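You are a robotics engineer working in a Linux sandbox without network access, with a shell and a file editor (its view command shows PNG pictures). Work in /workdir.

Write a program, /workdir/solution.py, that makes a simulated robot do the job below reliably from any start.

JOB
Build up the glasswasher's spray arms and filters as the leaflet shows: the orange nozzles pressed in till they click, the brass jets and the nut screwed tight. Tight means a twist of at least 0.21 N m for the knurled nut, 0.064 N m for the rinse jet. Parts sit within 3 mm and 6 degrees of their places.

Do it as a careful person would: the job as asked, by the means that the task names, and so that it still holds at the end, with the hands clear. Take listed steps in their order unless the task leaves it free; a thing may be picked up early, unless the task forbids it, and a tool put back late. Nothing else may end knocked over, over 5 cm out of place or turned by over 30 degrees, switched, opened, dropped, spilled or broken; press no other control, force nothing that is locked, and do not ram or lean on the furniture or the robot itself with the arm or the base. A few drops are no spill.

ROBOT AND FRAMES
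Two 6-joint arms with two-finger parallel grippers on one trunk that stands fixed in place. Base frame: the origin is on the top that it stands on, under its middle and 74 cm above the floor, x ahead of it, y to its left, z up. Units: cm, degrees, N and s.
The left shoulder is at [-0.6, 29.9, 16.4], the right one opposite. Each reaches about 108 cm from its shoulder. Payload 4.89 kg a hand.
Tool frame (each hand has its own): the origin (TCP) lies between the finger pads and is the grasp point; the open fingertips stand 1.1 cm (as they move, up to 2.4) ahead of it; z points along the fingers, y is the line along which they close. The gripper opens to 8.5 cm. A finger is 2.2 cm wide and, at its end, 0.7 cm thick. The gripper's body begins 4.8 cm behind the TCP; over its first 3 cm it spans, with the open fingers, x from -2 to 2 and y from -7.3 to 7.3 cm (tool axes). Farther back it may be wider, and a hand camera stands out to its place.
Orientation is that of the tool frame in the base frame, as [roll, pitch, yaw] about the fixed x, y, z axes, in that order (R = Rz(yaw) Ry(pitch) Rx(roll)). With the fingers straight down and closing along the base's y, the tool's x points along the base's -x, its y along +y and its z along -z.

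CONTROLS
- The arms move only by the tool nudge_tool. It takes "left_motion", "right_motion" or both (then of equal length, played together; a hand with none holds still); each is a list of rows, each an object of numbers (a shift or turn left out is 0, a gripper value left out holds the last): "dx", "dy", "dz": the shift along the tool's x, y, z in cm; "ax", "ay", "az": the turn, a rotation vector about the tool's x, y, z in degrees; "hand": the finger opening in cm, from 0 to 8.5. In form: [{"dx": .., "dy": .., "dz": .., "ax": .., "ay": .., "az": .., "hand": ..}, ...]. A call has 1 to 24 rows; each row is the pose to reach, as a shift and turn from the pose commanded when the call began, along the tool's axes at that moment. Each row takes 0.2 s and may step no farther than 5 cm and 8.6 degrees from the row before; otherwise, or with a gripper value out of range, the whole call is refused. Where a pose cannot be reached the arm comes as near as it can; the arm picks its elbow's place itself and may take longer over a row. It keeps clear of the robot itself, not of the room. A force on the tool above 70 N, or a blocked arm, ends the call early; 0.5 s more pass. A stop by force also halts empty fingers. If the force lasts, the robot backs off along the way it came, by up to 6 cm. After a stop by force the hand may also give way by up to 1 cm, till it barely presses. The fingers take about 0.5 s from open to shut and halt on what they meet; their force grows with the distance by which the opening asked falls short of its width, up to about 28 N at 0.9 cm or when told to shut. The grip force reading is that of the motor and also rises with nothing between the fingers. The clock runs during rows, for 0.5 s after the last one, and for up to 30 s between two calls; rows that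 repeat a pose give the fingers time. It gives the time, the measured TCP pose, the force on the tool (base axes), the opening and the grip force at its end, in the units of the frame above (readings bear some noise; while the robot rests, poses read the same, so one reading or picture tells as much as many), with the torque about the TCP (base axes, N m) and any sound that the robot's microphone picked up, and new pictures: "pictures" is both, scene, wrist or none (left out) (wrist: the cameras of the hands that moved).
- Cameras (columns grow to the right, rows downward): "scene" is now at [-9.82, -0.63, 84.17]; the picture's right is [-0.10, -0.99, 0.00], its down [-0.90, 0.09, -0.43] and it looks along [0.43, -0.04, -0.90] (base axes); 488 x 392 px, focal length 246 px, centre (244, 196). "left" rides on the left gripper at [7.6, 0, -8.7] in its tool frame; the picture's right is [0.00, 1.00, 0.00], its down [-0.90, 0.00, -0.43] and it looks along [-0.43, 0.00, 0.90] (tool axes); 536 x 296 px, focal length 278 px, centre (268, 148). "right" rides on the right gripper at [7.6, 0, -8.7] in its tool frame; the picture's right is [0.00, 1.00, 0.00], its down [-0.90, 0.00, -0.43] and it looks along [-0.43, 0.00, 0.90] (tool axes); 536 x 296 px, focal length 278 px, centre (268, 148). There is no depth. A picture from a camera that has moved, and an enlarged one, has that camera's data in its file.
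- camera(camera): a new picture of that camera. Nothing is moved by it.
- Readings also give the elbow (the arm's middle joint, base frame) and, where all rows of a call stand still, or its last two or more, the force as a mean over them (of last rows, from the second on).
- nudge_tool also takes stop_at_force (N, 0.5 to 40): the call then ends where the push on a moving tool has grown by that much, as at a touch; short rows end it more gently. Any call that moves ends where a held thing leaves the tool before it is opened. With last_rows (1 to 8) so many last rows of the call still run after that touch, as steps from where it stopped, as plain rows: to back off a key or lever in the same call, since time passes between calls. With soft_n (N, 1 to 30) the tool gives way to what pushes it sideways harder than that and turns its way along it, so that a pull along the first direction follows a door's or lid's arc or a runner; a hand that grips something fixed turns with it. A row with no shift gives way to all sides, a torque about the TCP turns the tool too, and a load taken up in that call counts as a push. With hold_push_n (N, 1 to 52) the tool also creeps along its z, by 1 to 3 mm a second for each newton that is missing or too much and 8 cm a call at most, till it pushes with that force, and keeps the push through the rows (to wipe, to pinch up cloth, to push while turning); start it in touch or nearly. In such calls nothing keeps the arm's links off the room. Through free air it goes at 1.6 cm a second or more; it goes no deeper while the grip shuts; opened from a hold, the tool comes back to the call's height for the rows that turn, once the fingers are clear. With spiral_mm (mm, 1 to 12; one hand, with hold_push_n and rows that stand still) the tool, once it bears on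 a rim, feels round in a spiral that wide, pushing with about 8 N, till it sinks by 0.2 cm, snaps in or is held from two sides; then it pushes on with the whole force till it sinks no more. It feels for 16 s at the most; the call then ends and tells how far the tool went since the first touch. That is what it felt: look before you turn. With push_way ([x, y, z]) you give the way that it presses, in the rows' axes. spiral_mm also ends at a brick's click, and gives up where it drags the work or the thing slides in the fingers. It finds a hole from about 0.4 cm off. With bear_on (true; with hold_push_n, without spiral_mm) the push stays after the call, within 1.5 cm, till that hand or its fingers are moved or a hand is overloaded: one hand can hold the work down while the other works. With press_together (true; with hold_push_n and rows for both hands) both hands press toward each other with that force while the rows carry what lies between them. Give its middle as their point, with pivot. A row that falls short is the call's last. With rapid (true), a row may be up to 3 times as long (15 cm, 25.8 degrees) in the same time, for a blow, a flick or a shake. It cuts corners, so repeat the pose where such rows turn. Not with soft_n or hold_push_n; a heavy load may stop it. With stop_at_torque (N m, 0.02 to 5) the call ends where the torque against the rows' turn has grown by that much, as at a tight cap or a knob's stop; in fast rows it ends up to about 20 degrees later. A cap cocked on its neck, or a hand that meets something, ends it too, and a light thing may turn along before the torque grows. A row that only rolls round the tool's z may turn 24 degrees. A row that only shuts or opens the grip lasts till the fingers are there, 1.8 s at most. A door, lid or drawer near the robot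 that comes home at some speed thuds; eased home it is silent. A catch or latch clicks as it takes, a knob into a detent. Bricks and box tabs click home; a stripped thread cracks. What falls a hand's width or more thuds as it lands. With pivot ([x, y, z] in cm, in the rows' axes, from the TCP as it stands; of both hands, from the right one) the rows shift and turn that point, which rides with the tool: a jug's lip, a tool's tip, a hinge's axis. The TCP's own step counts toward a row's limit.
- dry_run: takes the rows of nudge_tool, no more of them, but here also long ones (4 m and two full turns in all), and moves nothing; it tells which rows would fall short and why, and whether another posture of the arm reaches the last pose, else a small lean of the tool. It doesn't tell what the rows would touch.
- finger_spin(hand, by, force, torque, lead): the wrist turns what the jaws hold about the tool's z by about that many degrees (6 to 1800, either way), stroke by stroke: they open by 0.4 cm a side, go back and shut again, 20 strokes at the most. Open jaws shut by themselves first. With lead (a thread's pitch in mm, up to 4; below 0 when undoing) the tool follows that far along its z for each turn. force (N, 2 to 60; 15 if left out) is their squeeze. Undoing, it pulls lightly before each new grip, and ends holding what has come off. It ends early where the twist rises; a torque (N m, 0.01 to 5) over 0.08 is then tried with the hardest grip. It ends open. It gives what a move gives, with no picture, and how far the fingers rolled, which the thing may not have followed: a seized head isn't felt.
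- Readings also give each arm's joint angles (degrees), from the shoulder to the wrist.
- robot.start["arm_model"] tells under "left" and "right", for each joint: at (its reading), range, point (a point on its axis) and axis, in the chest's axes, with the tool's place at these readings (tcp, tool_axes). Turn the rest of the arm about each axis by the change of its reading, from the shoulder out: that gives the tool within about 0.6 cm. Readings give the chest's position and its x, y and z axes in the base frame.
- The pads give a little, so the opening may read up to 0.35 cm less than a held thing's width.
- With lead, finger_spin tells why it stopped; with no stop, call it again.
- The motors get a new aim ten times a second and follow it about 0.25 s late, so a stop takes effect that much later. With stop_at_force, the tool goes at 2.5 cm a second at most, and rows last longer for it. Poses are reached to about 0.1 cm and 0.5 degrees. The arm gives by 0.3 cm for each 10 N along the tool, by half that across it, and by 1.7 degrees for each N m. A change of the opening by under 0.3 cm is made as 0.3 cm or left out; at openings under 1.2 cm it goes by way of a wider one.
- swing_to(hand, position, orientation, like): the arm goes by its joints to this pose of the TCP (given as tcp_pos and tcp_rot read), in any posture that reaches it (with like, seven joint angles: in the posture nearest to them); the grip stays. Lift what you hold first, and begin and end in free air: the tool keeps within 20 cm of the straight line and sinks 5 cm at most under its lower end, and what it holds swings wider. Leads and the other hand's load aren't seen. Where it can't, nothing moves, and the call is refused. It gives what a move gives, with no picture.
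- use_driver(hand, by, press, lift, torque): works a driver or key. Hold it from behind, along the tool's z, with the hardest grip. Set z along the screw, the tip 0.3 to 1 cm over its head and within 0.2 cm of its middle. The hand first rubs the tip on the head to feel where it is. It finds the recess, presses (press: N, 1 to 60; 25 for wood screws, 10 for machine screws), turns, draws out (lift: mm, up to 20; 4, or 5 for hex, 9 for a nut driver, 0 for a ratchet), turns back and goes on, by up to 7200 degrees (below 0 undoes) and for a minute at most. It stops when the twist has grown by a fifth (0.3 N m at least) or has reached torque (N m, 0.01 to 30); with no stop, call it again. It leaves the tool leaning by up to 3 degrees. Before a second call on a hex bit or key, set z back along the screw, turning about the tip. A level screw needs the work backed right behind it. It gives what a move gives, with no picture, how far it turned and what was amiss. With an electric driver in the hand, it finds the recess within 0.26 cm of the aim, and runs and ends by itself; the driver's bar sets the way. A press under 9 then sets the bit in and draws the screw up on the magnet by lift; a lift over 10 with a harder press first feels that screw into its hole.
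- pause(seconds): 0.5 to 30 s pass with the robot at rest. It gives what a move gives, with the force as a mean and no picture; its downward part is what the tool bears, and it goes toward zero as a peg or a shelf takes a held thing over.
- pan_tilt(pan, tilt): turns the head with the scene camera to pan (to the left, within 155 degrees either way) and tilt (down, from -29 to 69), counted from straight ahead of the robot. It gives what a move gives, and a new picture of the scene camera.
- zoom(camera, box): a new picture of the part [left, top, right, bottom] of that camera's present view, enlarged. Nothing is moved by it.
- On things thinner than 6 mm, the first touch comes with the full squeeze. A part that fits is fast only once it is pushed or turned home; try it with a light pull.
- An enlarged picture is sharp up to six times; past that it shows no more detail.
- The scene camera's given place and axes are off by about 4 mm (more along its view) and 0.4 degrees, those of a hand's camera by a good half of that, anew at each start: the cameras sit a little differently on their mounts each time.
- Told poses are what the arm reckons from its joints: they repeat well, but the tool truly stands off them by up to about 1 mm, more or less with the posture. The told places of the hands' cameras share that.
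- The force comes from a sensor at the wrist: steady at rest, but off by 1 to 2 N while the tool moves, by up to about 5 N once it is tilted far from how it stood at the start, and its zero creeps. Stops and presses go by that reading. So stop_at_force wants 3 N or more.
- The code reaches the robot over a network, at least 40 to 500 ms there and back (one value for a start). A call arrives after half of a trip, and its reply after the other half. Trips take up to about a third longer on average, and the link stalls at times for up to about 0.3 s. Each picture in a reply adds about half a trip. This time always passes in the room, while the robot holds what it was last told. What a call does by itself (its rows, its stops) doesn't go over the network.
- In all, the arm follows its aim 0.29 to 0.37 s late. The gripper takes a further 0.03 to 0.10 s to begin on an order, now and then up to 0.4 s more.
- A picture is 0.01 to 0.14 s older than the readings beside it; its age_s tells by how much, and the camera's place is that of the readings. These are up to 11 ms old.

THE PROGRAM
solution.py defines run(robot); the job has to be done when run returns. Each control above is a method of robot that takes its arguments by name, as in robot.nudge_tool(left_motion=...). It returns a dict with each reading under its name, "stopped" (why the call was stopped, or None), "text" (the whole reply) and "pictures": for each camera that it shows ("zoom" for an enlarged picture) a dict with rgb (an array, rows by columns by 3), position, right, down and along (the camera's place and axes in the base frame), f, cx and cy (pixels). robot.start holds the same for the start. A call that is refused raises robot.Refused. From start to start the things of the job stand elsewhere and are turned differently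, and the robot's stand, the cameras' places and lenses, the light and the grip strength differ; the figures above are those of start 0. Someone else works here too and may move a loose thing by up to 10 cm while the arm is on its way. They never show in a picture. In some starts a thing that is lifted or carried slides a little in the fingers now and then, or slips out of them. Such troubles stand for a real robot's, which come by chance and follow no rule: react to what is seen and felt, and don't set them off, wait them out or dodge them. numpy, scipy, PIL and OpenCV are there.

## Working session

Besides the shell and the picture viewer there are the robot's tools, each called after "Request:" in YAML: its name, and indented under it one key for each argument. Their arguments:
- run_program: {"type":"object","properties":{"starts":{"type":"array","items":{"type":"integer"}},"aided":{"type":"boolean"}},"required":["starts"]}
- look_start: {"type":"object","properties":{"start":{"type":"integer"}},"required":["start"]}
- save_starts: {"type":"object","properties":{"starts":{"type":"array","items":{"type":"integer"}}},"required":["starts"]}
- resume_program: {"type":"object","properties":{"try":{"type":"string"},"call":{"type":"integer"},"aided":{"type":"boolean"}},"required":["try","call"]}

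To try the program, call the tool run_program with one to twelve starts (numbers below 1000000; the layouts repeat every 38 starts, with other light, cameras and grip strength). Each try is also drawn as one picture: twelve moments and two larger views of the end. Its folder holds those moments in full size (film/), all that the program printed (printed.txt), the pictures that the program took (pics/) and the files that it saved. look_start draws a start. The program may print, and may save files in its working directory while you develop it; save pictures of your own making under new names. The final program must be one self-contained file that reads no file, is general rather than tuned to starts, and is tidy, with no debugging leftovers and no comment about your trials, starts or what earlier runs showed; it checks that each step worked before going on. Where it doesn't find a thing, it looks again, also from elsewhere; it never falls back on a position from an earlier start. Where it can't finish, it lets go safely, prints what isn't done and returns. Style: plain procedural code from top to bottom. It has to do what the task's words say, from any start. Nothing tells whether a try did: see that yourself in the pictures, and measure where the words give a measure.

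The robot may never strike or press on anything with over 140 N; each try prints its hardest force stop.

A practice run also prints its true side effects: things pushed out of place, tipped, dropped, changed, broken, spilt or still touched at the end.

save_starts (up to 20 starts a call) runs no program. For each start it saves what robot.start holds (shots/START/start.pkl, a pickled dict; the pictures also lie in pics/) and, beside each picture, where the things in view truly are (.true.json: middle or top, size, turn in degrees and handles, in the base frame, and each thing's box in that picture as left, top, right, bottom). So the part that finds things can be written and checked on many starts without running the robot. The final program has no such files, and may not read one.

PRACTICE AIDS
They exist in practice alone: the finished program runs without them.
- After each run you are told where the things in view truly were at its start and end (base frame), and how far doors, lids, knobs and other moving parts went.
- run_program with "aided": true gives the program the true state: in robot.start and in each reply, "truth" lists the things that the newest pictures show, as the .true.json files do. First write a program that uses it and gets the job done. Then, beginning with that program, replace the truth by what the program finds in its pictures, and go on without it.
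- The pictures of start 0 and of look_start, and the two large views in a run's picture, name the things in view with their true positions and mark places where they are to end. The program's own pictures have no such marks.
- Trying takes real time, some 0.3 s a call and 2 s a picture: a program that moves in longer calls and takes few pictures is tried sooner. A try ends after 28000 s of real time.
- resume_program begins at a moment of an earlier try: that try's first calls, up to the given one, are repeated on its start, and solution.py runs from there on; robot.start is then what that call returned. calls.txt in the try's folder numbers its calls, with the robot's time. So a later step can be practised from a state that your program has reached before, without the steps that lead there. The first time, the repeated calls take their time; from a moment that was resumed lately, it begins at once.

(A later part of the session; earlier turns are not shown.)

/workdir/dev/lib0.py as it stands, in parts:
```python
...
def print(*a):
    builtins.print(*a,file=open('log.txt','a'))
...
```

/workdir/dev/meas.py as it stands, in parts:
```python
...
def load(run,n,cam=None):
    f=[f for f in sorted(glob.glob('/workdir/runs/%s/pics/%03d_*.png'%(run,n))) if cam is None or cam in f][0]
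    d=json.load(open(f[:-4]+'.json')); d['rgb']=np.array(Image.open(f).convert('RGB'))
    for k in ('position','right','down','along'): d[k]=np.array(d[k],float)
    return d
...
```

```bash
cd /workdir; ls runs; ls runs/021_start0 runs/020_start0 | head -60; cat runs/020_start0/log.txt | cut -c1-420 | tail -40
```

```text
002_start0
003_start0
004_start0
005_start0
006_start0
007_start0
008_start0
009_start0
009_start1
009_start2
009_start3
009_start4
009_start5
009_start6
009_start7
009_start8
009_start9
010_start10
010_start11
010_start12
010_start13
010_start14
010_start15
010_start16
010_start17
010_start18
010_start19
011_start0
012_start0
013_start0
014_start0
015_start0
015_start11
015_start13
015_start16
015_start17
015_start3
015_start5
015_start6
015_start7
015_start8
016_start0
017_start0
018_start0
019_start0
020_start0
021_start0
runs/020_start0:
calls.txt
film
film.png
fit_0961.pkl
log.txt
pics
printed.txt
solution.py
state_318.pkl
state_336.pkl

runs/021_start0:
calls.txt
film
film.png
log.txt
printed.txt
solution.py
[898]     finger_spin {'hand': 'left', 'by': 720, 'lead': 1.25, 'torque': 0.3} ['fingers rolled: 36.0', 'strokes: 2', 'stopped: the twist at the wrist rose to the torque asked for']
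[913] spun [30.83, 2.56, 18.29] the twist at the wrist rose to the torque asked for [-0.6, -0.4, 0.7] [0.02, -0.08, 0.0] 4.72 11.2 ([30.9, 2.6, 16.1], 0, -16.0)
[913]     finger_spin {'hand': 'left', 'by': 720, 'lead': 1.25, 'torque': 0.3} ['fingers rolled: 0.0', 'strokes: 2', 'stopped: the twist at the wrist rose to the torque asked for']
[925] spun [30.82, 2.59, 18.3] the twist at the wrist rose to the torque asked for [0.1, -0.3, 0.4] [0.0, 0.01, -0.01] 4.72 8.7 ([30.9, 2.6, 16.1], 0, -19.0)
[927] grip [30.83, 2.59, 18.32] None [0.0, -0.9, 0.6] [0.09, -0.08, -0.1] 3.08 8.6 ([30.9, 2.6, 16.1], 0, -19.0)
[928] twist 1 [30.83, 2.59, 18.32] None [0.1, 0.5, 1.7] [-0.05, 0.04, 0.33] 3.08 8.0 ([30.9, 2.6, 16.1], 0, -19.0)
[934] == CHECKPOINT 318 nut
[942] located rinse jet 1 [10.66, -14.31, 0.95] 0.0 0.88
[942] PLAN rinse jet 1 left final lean 0.0 slant 0.0 0.0 spare 1.2 cost 1.02
[949] again [0.02, -0.05, 0.0, 0.05, 0.01, 0.0] 0.9
[962] hold [-0.08, -0.03, -0.0, -0.59, 0.61, -0.0] 0.88
[962] refit plate [0.015, 0.1, -0.0] [0.0, -0.0, 0.06] 0.91
[962] refit rinse arm [-0.068, 0.098, 0.002] [-0.03, -0.03, -1.82] 0.69
[962] refit rinse arm [0.011, 0.009, 0.001] [0.0, 0.01, 0.04] 0.84
[967] lined up [-0.009, -0.015, 0.918] [-0.3, -0.2, 0.7]
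[970]   at [-0.009, -0.015, 0.338] True [-1.1, -0.5, -0.7]
[970] == CHECKPOINT 336 thread
[970]     finger_spin {'hand': 'left', 'by': 360, 'lead': 1.0, 'torque': 0.1} ['fingers rolled: 360.0', 'strokes: 4']
[997]   spun [-0.029, 0.005, 0.198] None [-0.3, -0.5, 0.4] [0.04, -0.03, 0.01] 2.76 -0.9 None
[997]     finger_spin {'hand': 'left', 'by': 360, 'lead': 1.0, 'torque': 0.1} ['fingers rolled: 360.0', 'strokes: 4']
[1025]   spun [-0.069, 0.035, 0.058] None [-0.2, -0.3, 0.6] [0.01, -0.01, 0.0] 2.68 -0.3 None
[1025]     finger_spin {'hand': 'left', 'by': 360, 'lead': 1.0, 'torque': 0.1} ['fingers rolled: 331.0', 'strokes: 5', 'stopped: the twist at the wrist rose to the torque asked for']
[1060]   spun [-0.059, 0.035, -0.082] the twist at the wrist rose to the torque asked for [0.0, -0.5, 0.3] [0.04, -0.01, 0.01] 2.76 11.6 None
[1060]     finger_spin {'hand': 'left', 'by': 360, 'lead': 1.0, 'torque': 0.1} ['fingers rolled: 1.0', 'strokes: 2', 'stopped: the twist at the wrist rose to the torque asked for']
[1071]   spun [-0.049, 0.025, -0.072] the twist at the wrist rose to the torque asked for [-0.2, -0.4, 0.6] [0.01, -0.01, 0.0] 2.76 8.7 None
[1071]     finger_spin {'hand': 'left', 'by': 360, 'lead': 1.0, 'torque': 0.1} ['fingers rolled: 1.0', 'strokes: 2', 'stopped: the twist at the wrist rose to the torque asked for']
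[1082]   spun [-0.039, 0.035, -0.062] the twist at the wrist rose to the torque asked for [0.1, -0.7, 0.7] [0.06, 0.02, 0.0] 2.68 4.8 None
```

```bash
cd /workdir; cat runs/021_start0/log.txt | cut -c1-900; cat runs/018_start0/log.txt | cut -c1-300; cat dev/vis.py dev/last.py
```

```text
[1103] [(0.0, -0.01), (4.1, 0.08), (8.1, 0.13), (12.1, 0.12), (16.2, 0.16), (20.2, 0.09), (24.4, 0.05), (28.1, 0.12), (32.1, 0.19), (36.2, 0.18), (40.1, 0.13), (44.2, 0.1), (48.1, 0.08), (52.1, 0.15), (56.2, 0.21), (60.0, 0.17), (64.4, 0.1), (67.9, 0.08), (71.9, 0.11), (76.0, 0.19), (79.6, 0.19), (84.1, 0.16), (87.9, 0.11), (92.0, 0.11)]
[1156]    send left 4 None {} |  ['left hand out of reach, approached as far as the arm can: row 4 (row 4: joint 6 at its end (1 is at the shoulder); short by 0.3 cm and 2.0 degrees)']
[1156] [(-0.1, 0.07), (3.8, 0.38), (7.7, 0.33), (12.0, 0.26), (15.8, 0.22), (20.0, 0.22), (23.9, 0.18), (28.1, 0.06), (32.1, 0.27), (35.8, 0.35), (39.7, 0.21), (43.7, 0.2), (47.8, 0.3), (51.9, 0.17), (56.1, 0.12), (60.2, 0.09), (63.7, 0.32), (67.6, 0.43), (71.8, 0.23), (75.8, 0.06), (79.9, 0.21), (84.0, 0.21), (88.0, 0.09), (90.0, 0.03)]
[408] located wash nozzle 1 [9.72, -5.13, 0.8] 90.0 0.94
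[408] PLAN wash nozzle 1 left [31.5, -19.5, 2.09] lean 0.0 slant 40.0 50.0 spare 1.2 cost 4.51
[416] again [-0.01, -0.0, 0.02, 0.13, 0.04, 0.0] 0.95
[431] hold [0.05, -0.02, -0.07, -0.09, 0.86, -0.0] 0.83
[436] set down 0.1
[451] located wash nozzle 1 [31.55, -19.46, 2.34] 0.0 0.93
[451] PLAN wash nozzle 1 left final lean 0.0 slant 0.0 0.0 spare 1.2 cost 1.17
[458] again [0.02, -0.02, 0.01, 0.09, -0.02, 0.0] 0.93
[470] hold [0.05, -0.05, -0.05, 0.32, 0.08, 0.0] 0.82
[470] refit plate [0.017, -0.024, 0.0] [0.0, -0.0, -0.0] 0.79
[470] refit wash arm [-0.045, 0.066, 0.033] [-0.08, 0.25, 0.04] 0.93
[470] refit wash arm [-0.003, 0.0, 0.002] [0.0, 0.01, -0.02] 0.96
[474] lined up [-0.02, 0.023, 1.267] [0.0, 0.2, 0.7]
[479]   at [0.02, -0.077, 0.477] False [-0.2, -0.4, 4.5]
[481]   at [0.01, -0.077, 0.267] True [-0.4, -0.5, 2.6]
[483]   push 0.11 [0.02, -0.087, 0.257] [-1.0, 0.6, 5.7] []
[484]   push -0.05 [0.03, -0.087, 0.247] [-1.3, 1.0, 8.1] []
[486]   push -0.21 [0.04, -0.087, 0.217] [-1.7, 1.8, 10.5] []
[488]    send left 3 None {} |  ['heard: snap']
[488]   push -0.37 [0.03, -0.067, -0.163] [-0.9, 0.7, 6.9] ['heard: snap']
[489]   push -0.53 [0.04, -0.067, -0.183] [-1.3, 1.2, 8.7] []
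[491]   push -0.69 [0.05, -0.087, -0.213] [-1.9, 1.9, 13.6] []
[492]   push -0.85 [0.06, -0.097, -0.233] [-0.1, -0.4, 15.7] []
[499] == CHECKPOINT 211 wash nozzle 1
[515] located wash nozzle 2 [19.43, 26.84, 1.99] 90.0 0.94
[515] PLAN wash nozzle 2 right [24.1, 25.73, 1.99] lean 90.0 slant 0.0 0.0 spare 1.2 cost 1.87
[524] again [-0.01, 0.01, 0.0, -0.1, 0.03, 0.0] 0.95
[542] set down -0.01
[556] located wash nozzle 2 [24.04, 25.54, 1.99] 90.0 0.96
[556] PLAN wash nozzle 2 right [24.0, 25.5, 2.09] lean 0.0 slant 40.0 50.0 spare 1.2 cost 3.67
[563] again [-0.0, -0.01, 0.11, -0.02, 0.08, 0.0] 0.94
[579] hold [0.02, 0.04, -0.07, 0.45, 6.54, -0.01] 0.46
[579] SETBACK the wash nozzle is askew in the fingers
import sys,glob,os
os.chdir('/workdir')
for f in ('p1_model','dbg','p2_motion','p3_camera','p4_vision','p5_find'):
    if os.path.exists('dev/%s.py'%f): exec(compile(open('dev/%s.py'%f).read(),f,'exec'))
from PIL import Image
def log(*a): pass
def big(o):
    if isinstance(o,dict): return {k:(v.astype('f4') if k=='rgb' else big(v)) for k,v in o.items()}
    if isinstance(o,list): return [big(v) for v in o]
    return o
def loadp(f): return big(pickle.load(open(f,'rb')))
def data(s): return loadp('runs/015_start%d/data.pkl'%s)
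STARTS=[0,3,5,6,7,8,11,13,16,17]
def tr(D,name): return [t for t in D['truth'] if t['name']==name]
def overlay(view,items,k=1,crop=None,gamma=1):
    im=(np.clip(view['rgb']/255,0,1)**gamma*255).astype('u1'); im=cv2.resize(im,None,fx=k,fy=k,interpolation=cv2.INTER_CUBIC)
    for kind,pose in items:
        _,px,n,fl=seen_edges(view,kind,pose,view.get('blockers',[]))
        for p,f in zip(px,fl): cv2.circle(im,tuple(np.rint(((p+.5)*k-.5)*16).astype(int).tolist()),14,(0,255,0) if f else (255,0,255),-1,cv2.LINE_AA,4)
    return im
def sheet(ims,cols,name='tmp/m.png',scale=1):
    h=max(i.shape[0] for i in ims); w=max(i.shape[1] for i in ims); R=(len(ims)+cols-1)//cols
    W=np.zeros((h*R,w*cols,3),'u1')
    for k,i in enumerate(ims): W[k//cols*h:k//cols*h+i.shape[0],k%cols*w:k%cols*w+i.shape[1]]=i
    if scale!=1: W=cv2.resize(W,None,fx=scale,fy=scale,interpolation=cv2.INTER_AREA)
    Image.fromarray(W).save(name)
def whole_of(s,sc):
    f=sorted(glob.glob('runs/015_start%d/pics/*scene.png'%s))[-1]
    return dict(rgb=np.array(Image.open(f).convert('RGB'),'f4'),told=sc['told'],camera='scene',f=sc['f']/6,centre=np.array([243.5,195.5]))
def pic(run,n,cam):
    f=glob.glob('runs/%s*/pics/%03d_*.png'%(run,n))[0]; j=json.load(open(f[:-4]+'.json')); j['rgb']=np.array(Image.open(f).convert('RGB'))
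    return as_view(j,cam)
def state(f):
    S=pickle.load(open(f,'rb'))
    for k in('WORLD','LENS','AIM','HELD','TRIES','READ','SEATED'): globals()[k].clear(); globals()[k].update(S.get(k,()))
    return S
import sys,glob,numpy as np
from PIL import Image
d=sys.argv[1]; fs=sorted(glob.glob('/workdir/runs/%s*/pics/*.png'%d))
sel=eval('fs[%s]'%sys.argv[2]) if ':' in sys.argv[2] else [f for f in fs if int(f.split('/')[-1].split('_')[0]) in eval('[%s]'%sys.argv[2])]
cols=int(sys.argv[3]) if len(sys.argv)>3 else 3; sc=float(sys.argv[4]) if len(sys.argv)>4 else 1
ims=[Image.open(f).convert('RGB') for f in sel]; w=max(i.width for i in ims); h=max(i.height for i in ims)
W=Image.new('RGB',(w*cols,h*((len(ims)+cols-1)//cols)))
for k,i in enumerate(ims): W.paste(i,(k%cols*w,k//cols*h))
W.resize((int(W.width*sc),int(W.height*sc)),Image.LANCZOS).save('/workdir/tmp/m.png'); print([f.split('/')[-1] for f in sel])
```

```bash
cd /workdir; python3 - <<'E'
import json,glob,numpy as np
P={}
for f in sorted(glob.glob('shots/*/pics/*scene.true.json'))+sorted(glob.glob('shots/*/*scene*.true.json')):
    T=json.load(open(f)); T=T if isinstance(T,list) else T.get('things',T)
    for t in T: P.setdefault(t['name'],[]).append(t.get('centre') or t.get('top') or t.get('middle'))
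for k,v in P.items():
    v=np.array([x for x in v if x]); print(k,len(v),v.min(0),v.max(0))
E
cat tmp/p.py; cat tmp/b.py; cat runs/019_start0/log.txt | cut -c1-200 | head -60
```

```text
sump plate 20 [30.9 -4.   8.9] [33.3  6.   8.9]
overflow pipe 20 [ 37.4 -21.8   5.7] [ 43.4 -11.8   5.7]
bearing ring 15 [ 26.  -44.4   0.5] [ 50.3 -18.5   1.7]
wash arm 20 [26.4 16.5  2.4] [39.1 33.9  2.4]
spacer sleeve 19 [ 24.8 -44.8   1.1] [ 49.4 -16.9   2.3]
rinse arm 20 [26.5 21.4  2.2] [40.9 37.7  2.2]
thrust washer 15 [ 29.8 -41.5   0.5] [ 56.9 -23.1   1.7]
knurled nut 17 [  9.7 -34.6   1. ] [25.  -6.   2.2]
wash nozzle 1 [19.4 26.7  2. ] [19.4 26.7  2. ]
spray arm leaflet 20 [56.  -1.4 13.3] [56.4  6.9 13.3]
blue parts board 20 [30.5 -4.   1.4] [30.5  6.   1.4]
filter cup 18 [ 30.4 -40.    1.9] [ 49.2 -18.3   3.1]
fine sieve 15 [ 24.2 -39.6   2.1] [ 46.9 -12.8   3.3]
socket block leaflet 1 [ 32.9 -83.5  -7.7] [ 32.9 -83.5  -7.7]
tart 1 [38.4 43.3  1.4] [38.4 43.3  1.4]
exec(open('/workdir/dev/vis.py').read()); exec(open('dev/p6_plan.py').read())
ORDER=["overflow pipe","filter cup","fine sieve","bearing ring","wash arm"]+["wash nozzle %d"%i for i in range(1,7)]+["spacer sleeve","rinse arm","thrust washer","knurled nut"]+["rinse jet %d"%i for i in range(1,5)]
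for s in map(int,sys.argv[1:]):
    W,L=pickle.load(open('tmp/world%d.pkl'%s,'rb')); WORLD.clear(); WORLD.update(W); out=[]; T0=time.time()
    for n in ORDER:
        if n not in WORLD: continue
        o='%s(%.0f,%.0f;%.0f)'%(n.split()[1][:4],*place_of(WORLD[n])[:2],lean_of(WORLD[n]['pose']))
        for k in range(4):
            t0=time.time()
            try: m=plan_move(n)
            except Setback as e: o+=' FAIL'; break
            o+=' %s%.0f/%.0f:%.1f%s'%(m['hand'][0],np.degrees(np.arctan2(m['grip'][0,2],-m['grip'][2,2])),180-lean_of(m['pose']@m['grip']),m['cost'],'[%.0fs]'%(time.time()-t0) if time.time()-t0>4 else '')
            WORLD[n]['pose']=m['goal']
            if m['final']: break
        WORLD[n]['pose']=seat_of(n); out.append(o)
    print(s,'%.0fs'%(time.time()-T0),' | '.join(out))
exec(open('/workdir/dev/vis.py').read())
for s in map(int,sys.argv[1:]):
    D=data(s); v=D['scene']; WORLD.clear(); LENS.clear(); t0=time.time()
    find_board(v); find_leaflet(whole_of(s,v)); find_plate(v)
    P=[]
    for h in SIDE:
        V=[x for x in D['calib'] if x['camera']==h]
        th=dict(kind='plate',pose=fit(V[:5],'plate',WORLD['plate']['pose'],[.6,.6,0,0,0,1],1.5)[0])
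        calibrate(V,[(th,[.5,.5,.03,.03,.03,1])]); P.append(th['pose'])
    WORLD['plate']['pose']=P[0]@from_twist(to_twist(inverse(P[0])@P[1])/2)
    calibrate([v],[(WORLD['plate'],[.01]*6),(WORLD['board'],[1,1,.03,.03,.03,1])]); find_leaflet(whole_of(s,v))
    print(s,'board',rd(to_twist(WORLD['board']['pose'])[[0,1,2,5]]),'leaf',rd(to_twist(WORLD['leaflet']['pose'])[[0,1,5]],1),tr(D,'spray arm leaflet')[0]['centre'][:2],'plate',rd(to_twist(WORLD['plate']['pose'])[[0,1,5]]),'%.0fs'%(time.time()-t0))
    assign(v,list(PARTS)); out=[]; E=[]
    for n,k in PARTS.items():
        if n not in WORLD: out.append(n+' MISSING'); continue
        c=place_of(WORLD[n]); P=[p for p in D['parts'] if p['kind']==k and length((c-p['truth']['centre'])[:2])<1.3]
        if not P: out.append('%s ?(%.0f,%.0f) %.2f'%(n,c[0],c[1],WORLD[n]['match'])); continue
        if len(P[0]['views'])<2: continue
        t=P[0]['truth']; pose,m=measure(P[0]['views'],n); e=carry(pose,middle_of(k))-t['centre']; dl=lean_of(pose)-t['tilt']; E.append([*np.abs(e),abs(dl),m,WORLD[n]['match']])
        if m>.4: WORLD[n]['pose']=pose
        if np.abs(e).max()>.16 or abs(dl)>2.5 or m<.65: out.append('%s e%s lean %.0f/%d m%.2f'%(n,rd(e),lean_of(pose),t['tilt'],m))
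    print('    med',rd(np.median(E,0)),'minmatch',rd(np.min(E,0)[4:]),'%.0fs'%(time.time()-t0),'; '.join(out))
    pickle.dump((WORLD,LENS),open('tmp/world%d.pkl'%s,'wb'))
    Image.fromarray(overlay(v,[(w['kind'],w['pose']) for w in WORLD.values()])).save('tmp/o%d.png'%s)
[507] located spacer sleeve [36.98, -37.4, 1.1] 0.0 0.89
[507] PLAN spacer sleeve left final lean 0.0 slant 0.0 0.0 spare 1.2 cost 0.91
[516] again [-0.01, 0.04, 0.02, 0.03, 0.06, 0.0] 0.85
[529] hold [-0.01, -0.04, 0.03, 0.02, -0.37, -0.0] 0.89
[529] refit plate [0.008, 0.025, -0.0] [0.0, -0.0, -0.04] 0.8
[529] refit plate [-0.026, -0.024, 0.0] [0.0, -0.0, 0.0] 0.8
[538] lined up [0.031, 0.052, 6.984] [0.0, -0.1, 0.5]
[542]   at [0.011, 0.012, 4.454] False [0.0, 0.1, 0.4]
[546]   at [0.011, -0.008, 3.604] False [-0.2, 0.0, 0.6]
[550]   at [0.001, 0.002, 0.314] False [-0.1, -0.3, 0.6]
[553]   at [0.011, -0.018, -0.006] True [-0.2, 0.0, 0.8]
[558] == CHECKPOINT 236 spacer sleeve
[568] located rinse arm [40.08, 31.56, 2.19] 0.0 0.95
[568] PLAN rinse arm left final lean 0.0 slant 0.0 0.0 spare 1.2 cost 1.51
[574] again [-0.01, -0.02, 0.0, 0.0, -0.1, -0.02] 0.97
[586] hold [0.03, 0.07, -0.0, -0.14, -0.17, -0.09] 0.9
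[586] refit plate [0.046, 0.053, -0.0] [0.0, -0.0, 0.1] 0.81
[586] refit plate [-0.057, -0.022, 0.0] [0.0, -0.0, 0.0] 0.84
[595] lined up [0.084, -0.022, 4.804] [0.1, -0.1, -1.2]
[599]   at [-0.006, -0.032, 2.324] False [-0.4, -0.5, -1.3]
[603]   at [-0.006, 0.018, 1.434] False [-0.2, -0.2, -1.3]
[605]   at [0.004, 0.008, 0.324] False [-0.1, 0.4, -0.8]
[608]   at [0.004, 0.018, 0.024] True [0.4, -0.1, -1.2]
[613] == CHECKPOINT 261 rinse arm
[628] located thrust washer [53.25, -29.37, 0.5] 0.0 0.92
[628] PLAN thrust washer right final lean 0.0 slant 0.0 0.0 spare 1.2 cost 1.13
[635] again [0.0, -0.01, 0.0, 0.02, 0.01, -0.0] 0.91
[648] hold [0.02, -0.0, -0.06, 0.16, -0.37, -0.0] 0.92
[648] refit plate [-0.015, 0.023, -0.0] [0.0, -0.0, -0.1] 0.83
[648] refit plate [-0.016, -0.033, 0.0] [-0.0, -0.0, 0.01] 0.83
[656] lined up [-0.035, 0.007, 2.781] [-0.6, -0.1, -0.5]
[661]   at [0.015, -0.043, 1.741] False [0.0, 0.2, -0.3]
[663]   at [0.035, 0.017, 0.341] False [-0.8, 0.3, -0.3]
[666]   at [0.045, -0.003, -0.029] True [-0.6, -0.1, 0.3]
[671] == CHECKPOINT 286 thrust washer
[685] located knurled nut [16.89, -18.73, 2.14] 0.0 0.87
[685] PLAN knurled nut left final lean 0.0 slant 0.0 0.0 spare 1.2 cost 0.6
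[693] again [0.01, -0.01, 0.01, 0.01, 0.03, -0.01] 0.86
[705] hold [-0.02, -0.04, 0.08, -0.1, 0.09, -0.0] 0.93
[705] refit plate [0.071, -0.01, -0.0] [0.0, -0.0, -0.04] 0.81
[705] refit plate [-0.025, -0.01, 0.0] [0.0, -0.0, -0.0] 0.85
[711] lined up [-0.015, 0.045, 1.823] [0.0, -0.4, 0.7]
[715]   at [-0.035, 0.005, 0.753] True [0.4, -0.2, 0.4]
[715] == CHECKPOINT 305 thread
[715]     finger_spin {'hand': 'left', 'by': 360, 'lead': 1.25, 'torque': 0.3} ['fingers rolled: 360.0', 'strokes: 4']
[745]   spun [-0.025, -0.015, 0.623] None [-0.2, -0.2, 0.4] [0.0, -0.03, 0.01] 4.75 -4.0 ([30.9, 2.5, 16.7], 0, 37.0)
[745]     finger_spin {'hand': 'left', 'by': 360, 'lead': 1.25, 'torque': 0.3} ['fingers rolled: 360.0', 'strokes: 4']
[775]   spun [-0.045, 0.005, 0.523] None [-0.4, -0.1, 0.4] [-0.01, -0.06, 0.01] 4.75 -3.4 ([30.9, 2.5, 16.6], 0, 36.0)
[775]     finger_spin {'hand': 'left', 'by': 360, 'lead': 1.25, 'torque': 0.3} ['fingers rolled: 360.0', 'strokes: 4']
[804]   spun [-0.065, -0.015, 0.443] None [-0.4, -0.5, 0.9] [0.05, -0.06, 0.0] 4.72 -3.2 ([30.9, 2.5, 16.5], 0, 32.0)
[804]     finger_spin {'hand': 'left', 'by': 360, 'lead': 1.25, 'torque': 0.3} ['fingers rolled: 360.0', 'strokes: 4']
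[835]   spun [-0.065, -0.035, 0.343] None [-0.3, -0.2, 0.4] [0.0, -0.04, 0.01] 4.72 -3.3 ([30.9, 2.5, 16.4], 0, 30.0)
[835]     finger_spin {'hand': 'left', 'by': 360, 'lead': 1.25, 'torque': 0.3} ['fingers rolled: 360.0', 'strokes: 4']
[866]   spun [-0.065, -0.025, 0.243] None [-0.3, -0.1, 0.7] [-0.01, -0.03, 0.01] 4.72 -3.1 ([30.9, 2.5, 16.2], 0, 30.0)
[866]     finger_spin {'hand': 'left', 'by': 360, 'lead': 1.25, 'torque': 0.3} ['fingers rolled: 360.0', 'strokes: 4']
[898]   spun [-0.105, 0.035, 0.143] None [-0.1, -0.2, 0.3] [-0.01, -0.02, -0.01] 4.72 -2.9 ([30.9, 2.6, 16.1], 0, 30.0)
[898] == CHECKPOINT 311 knurled nut
```

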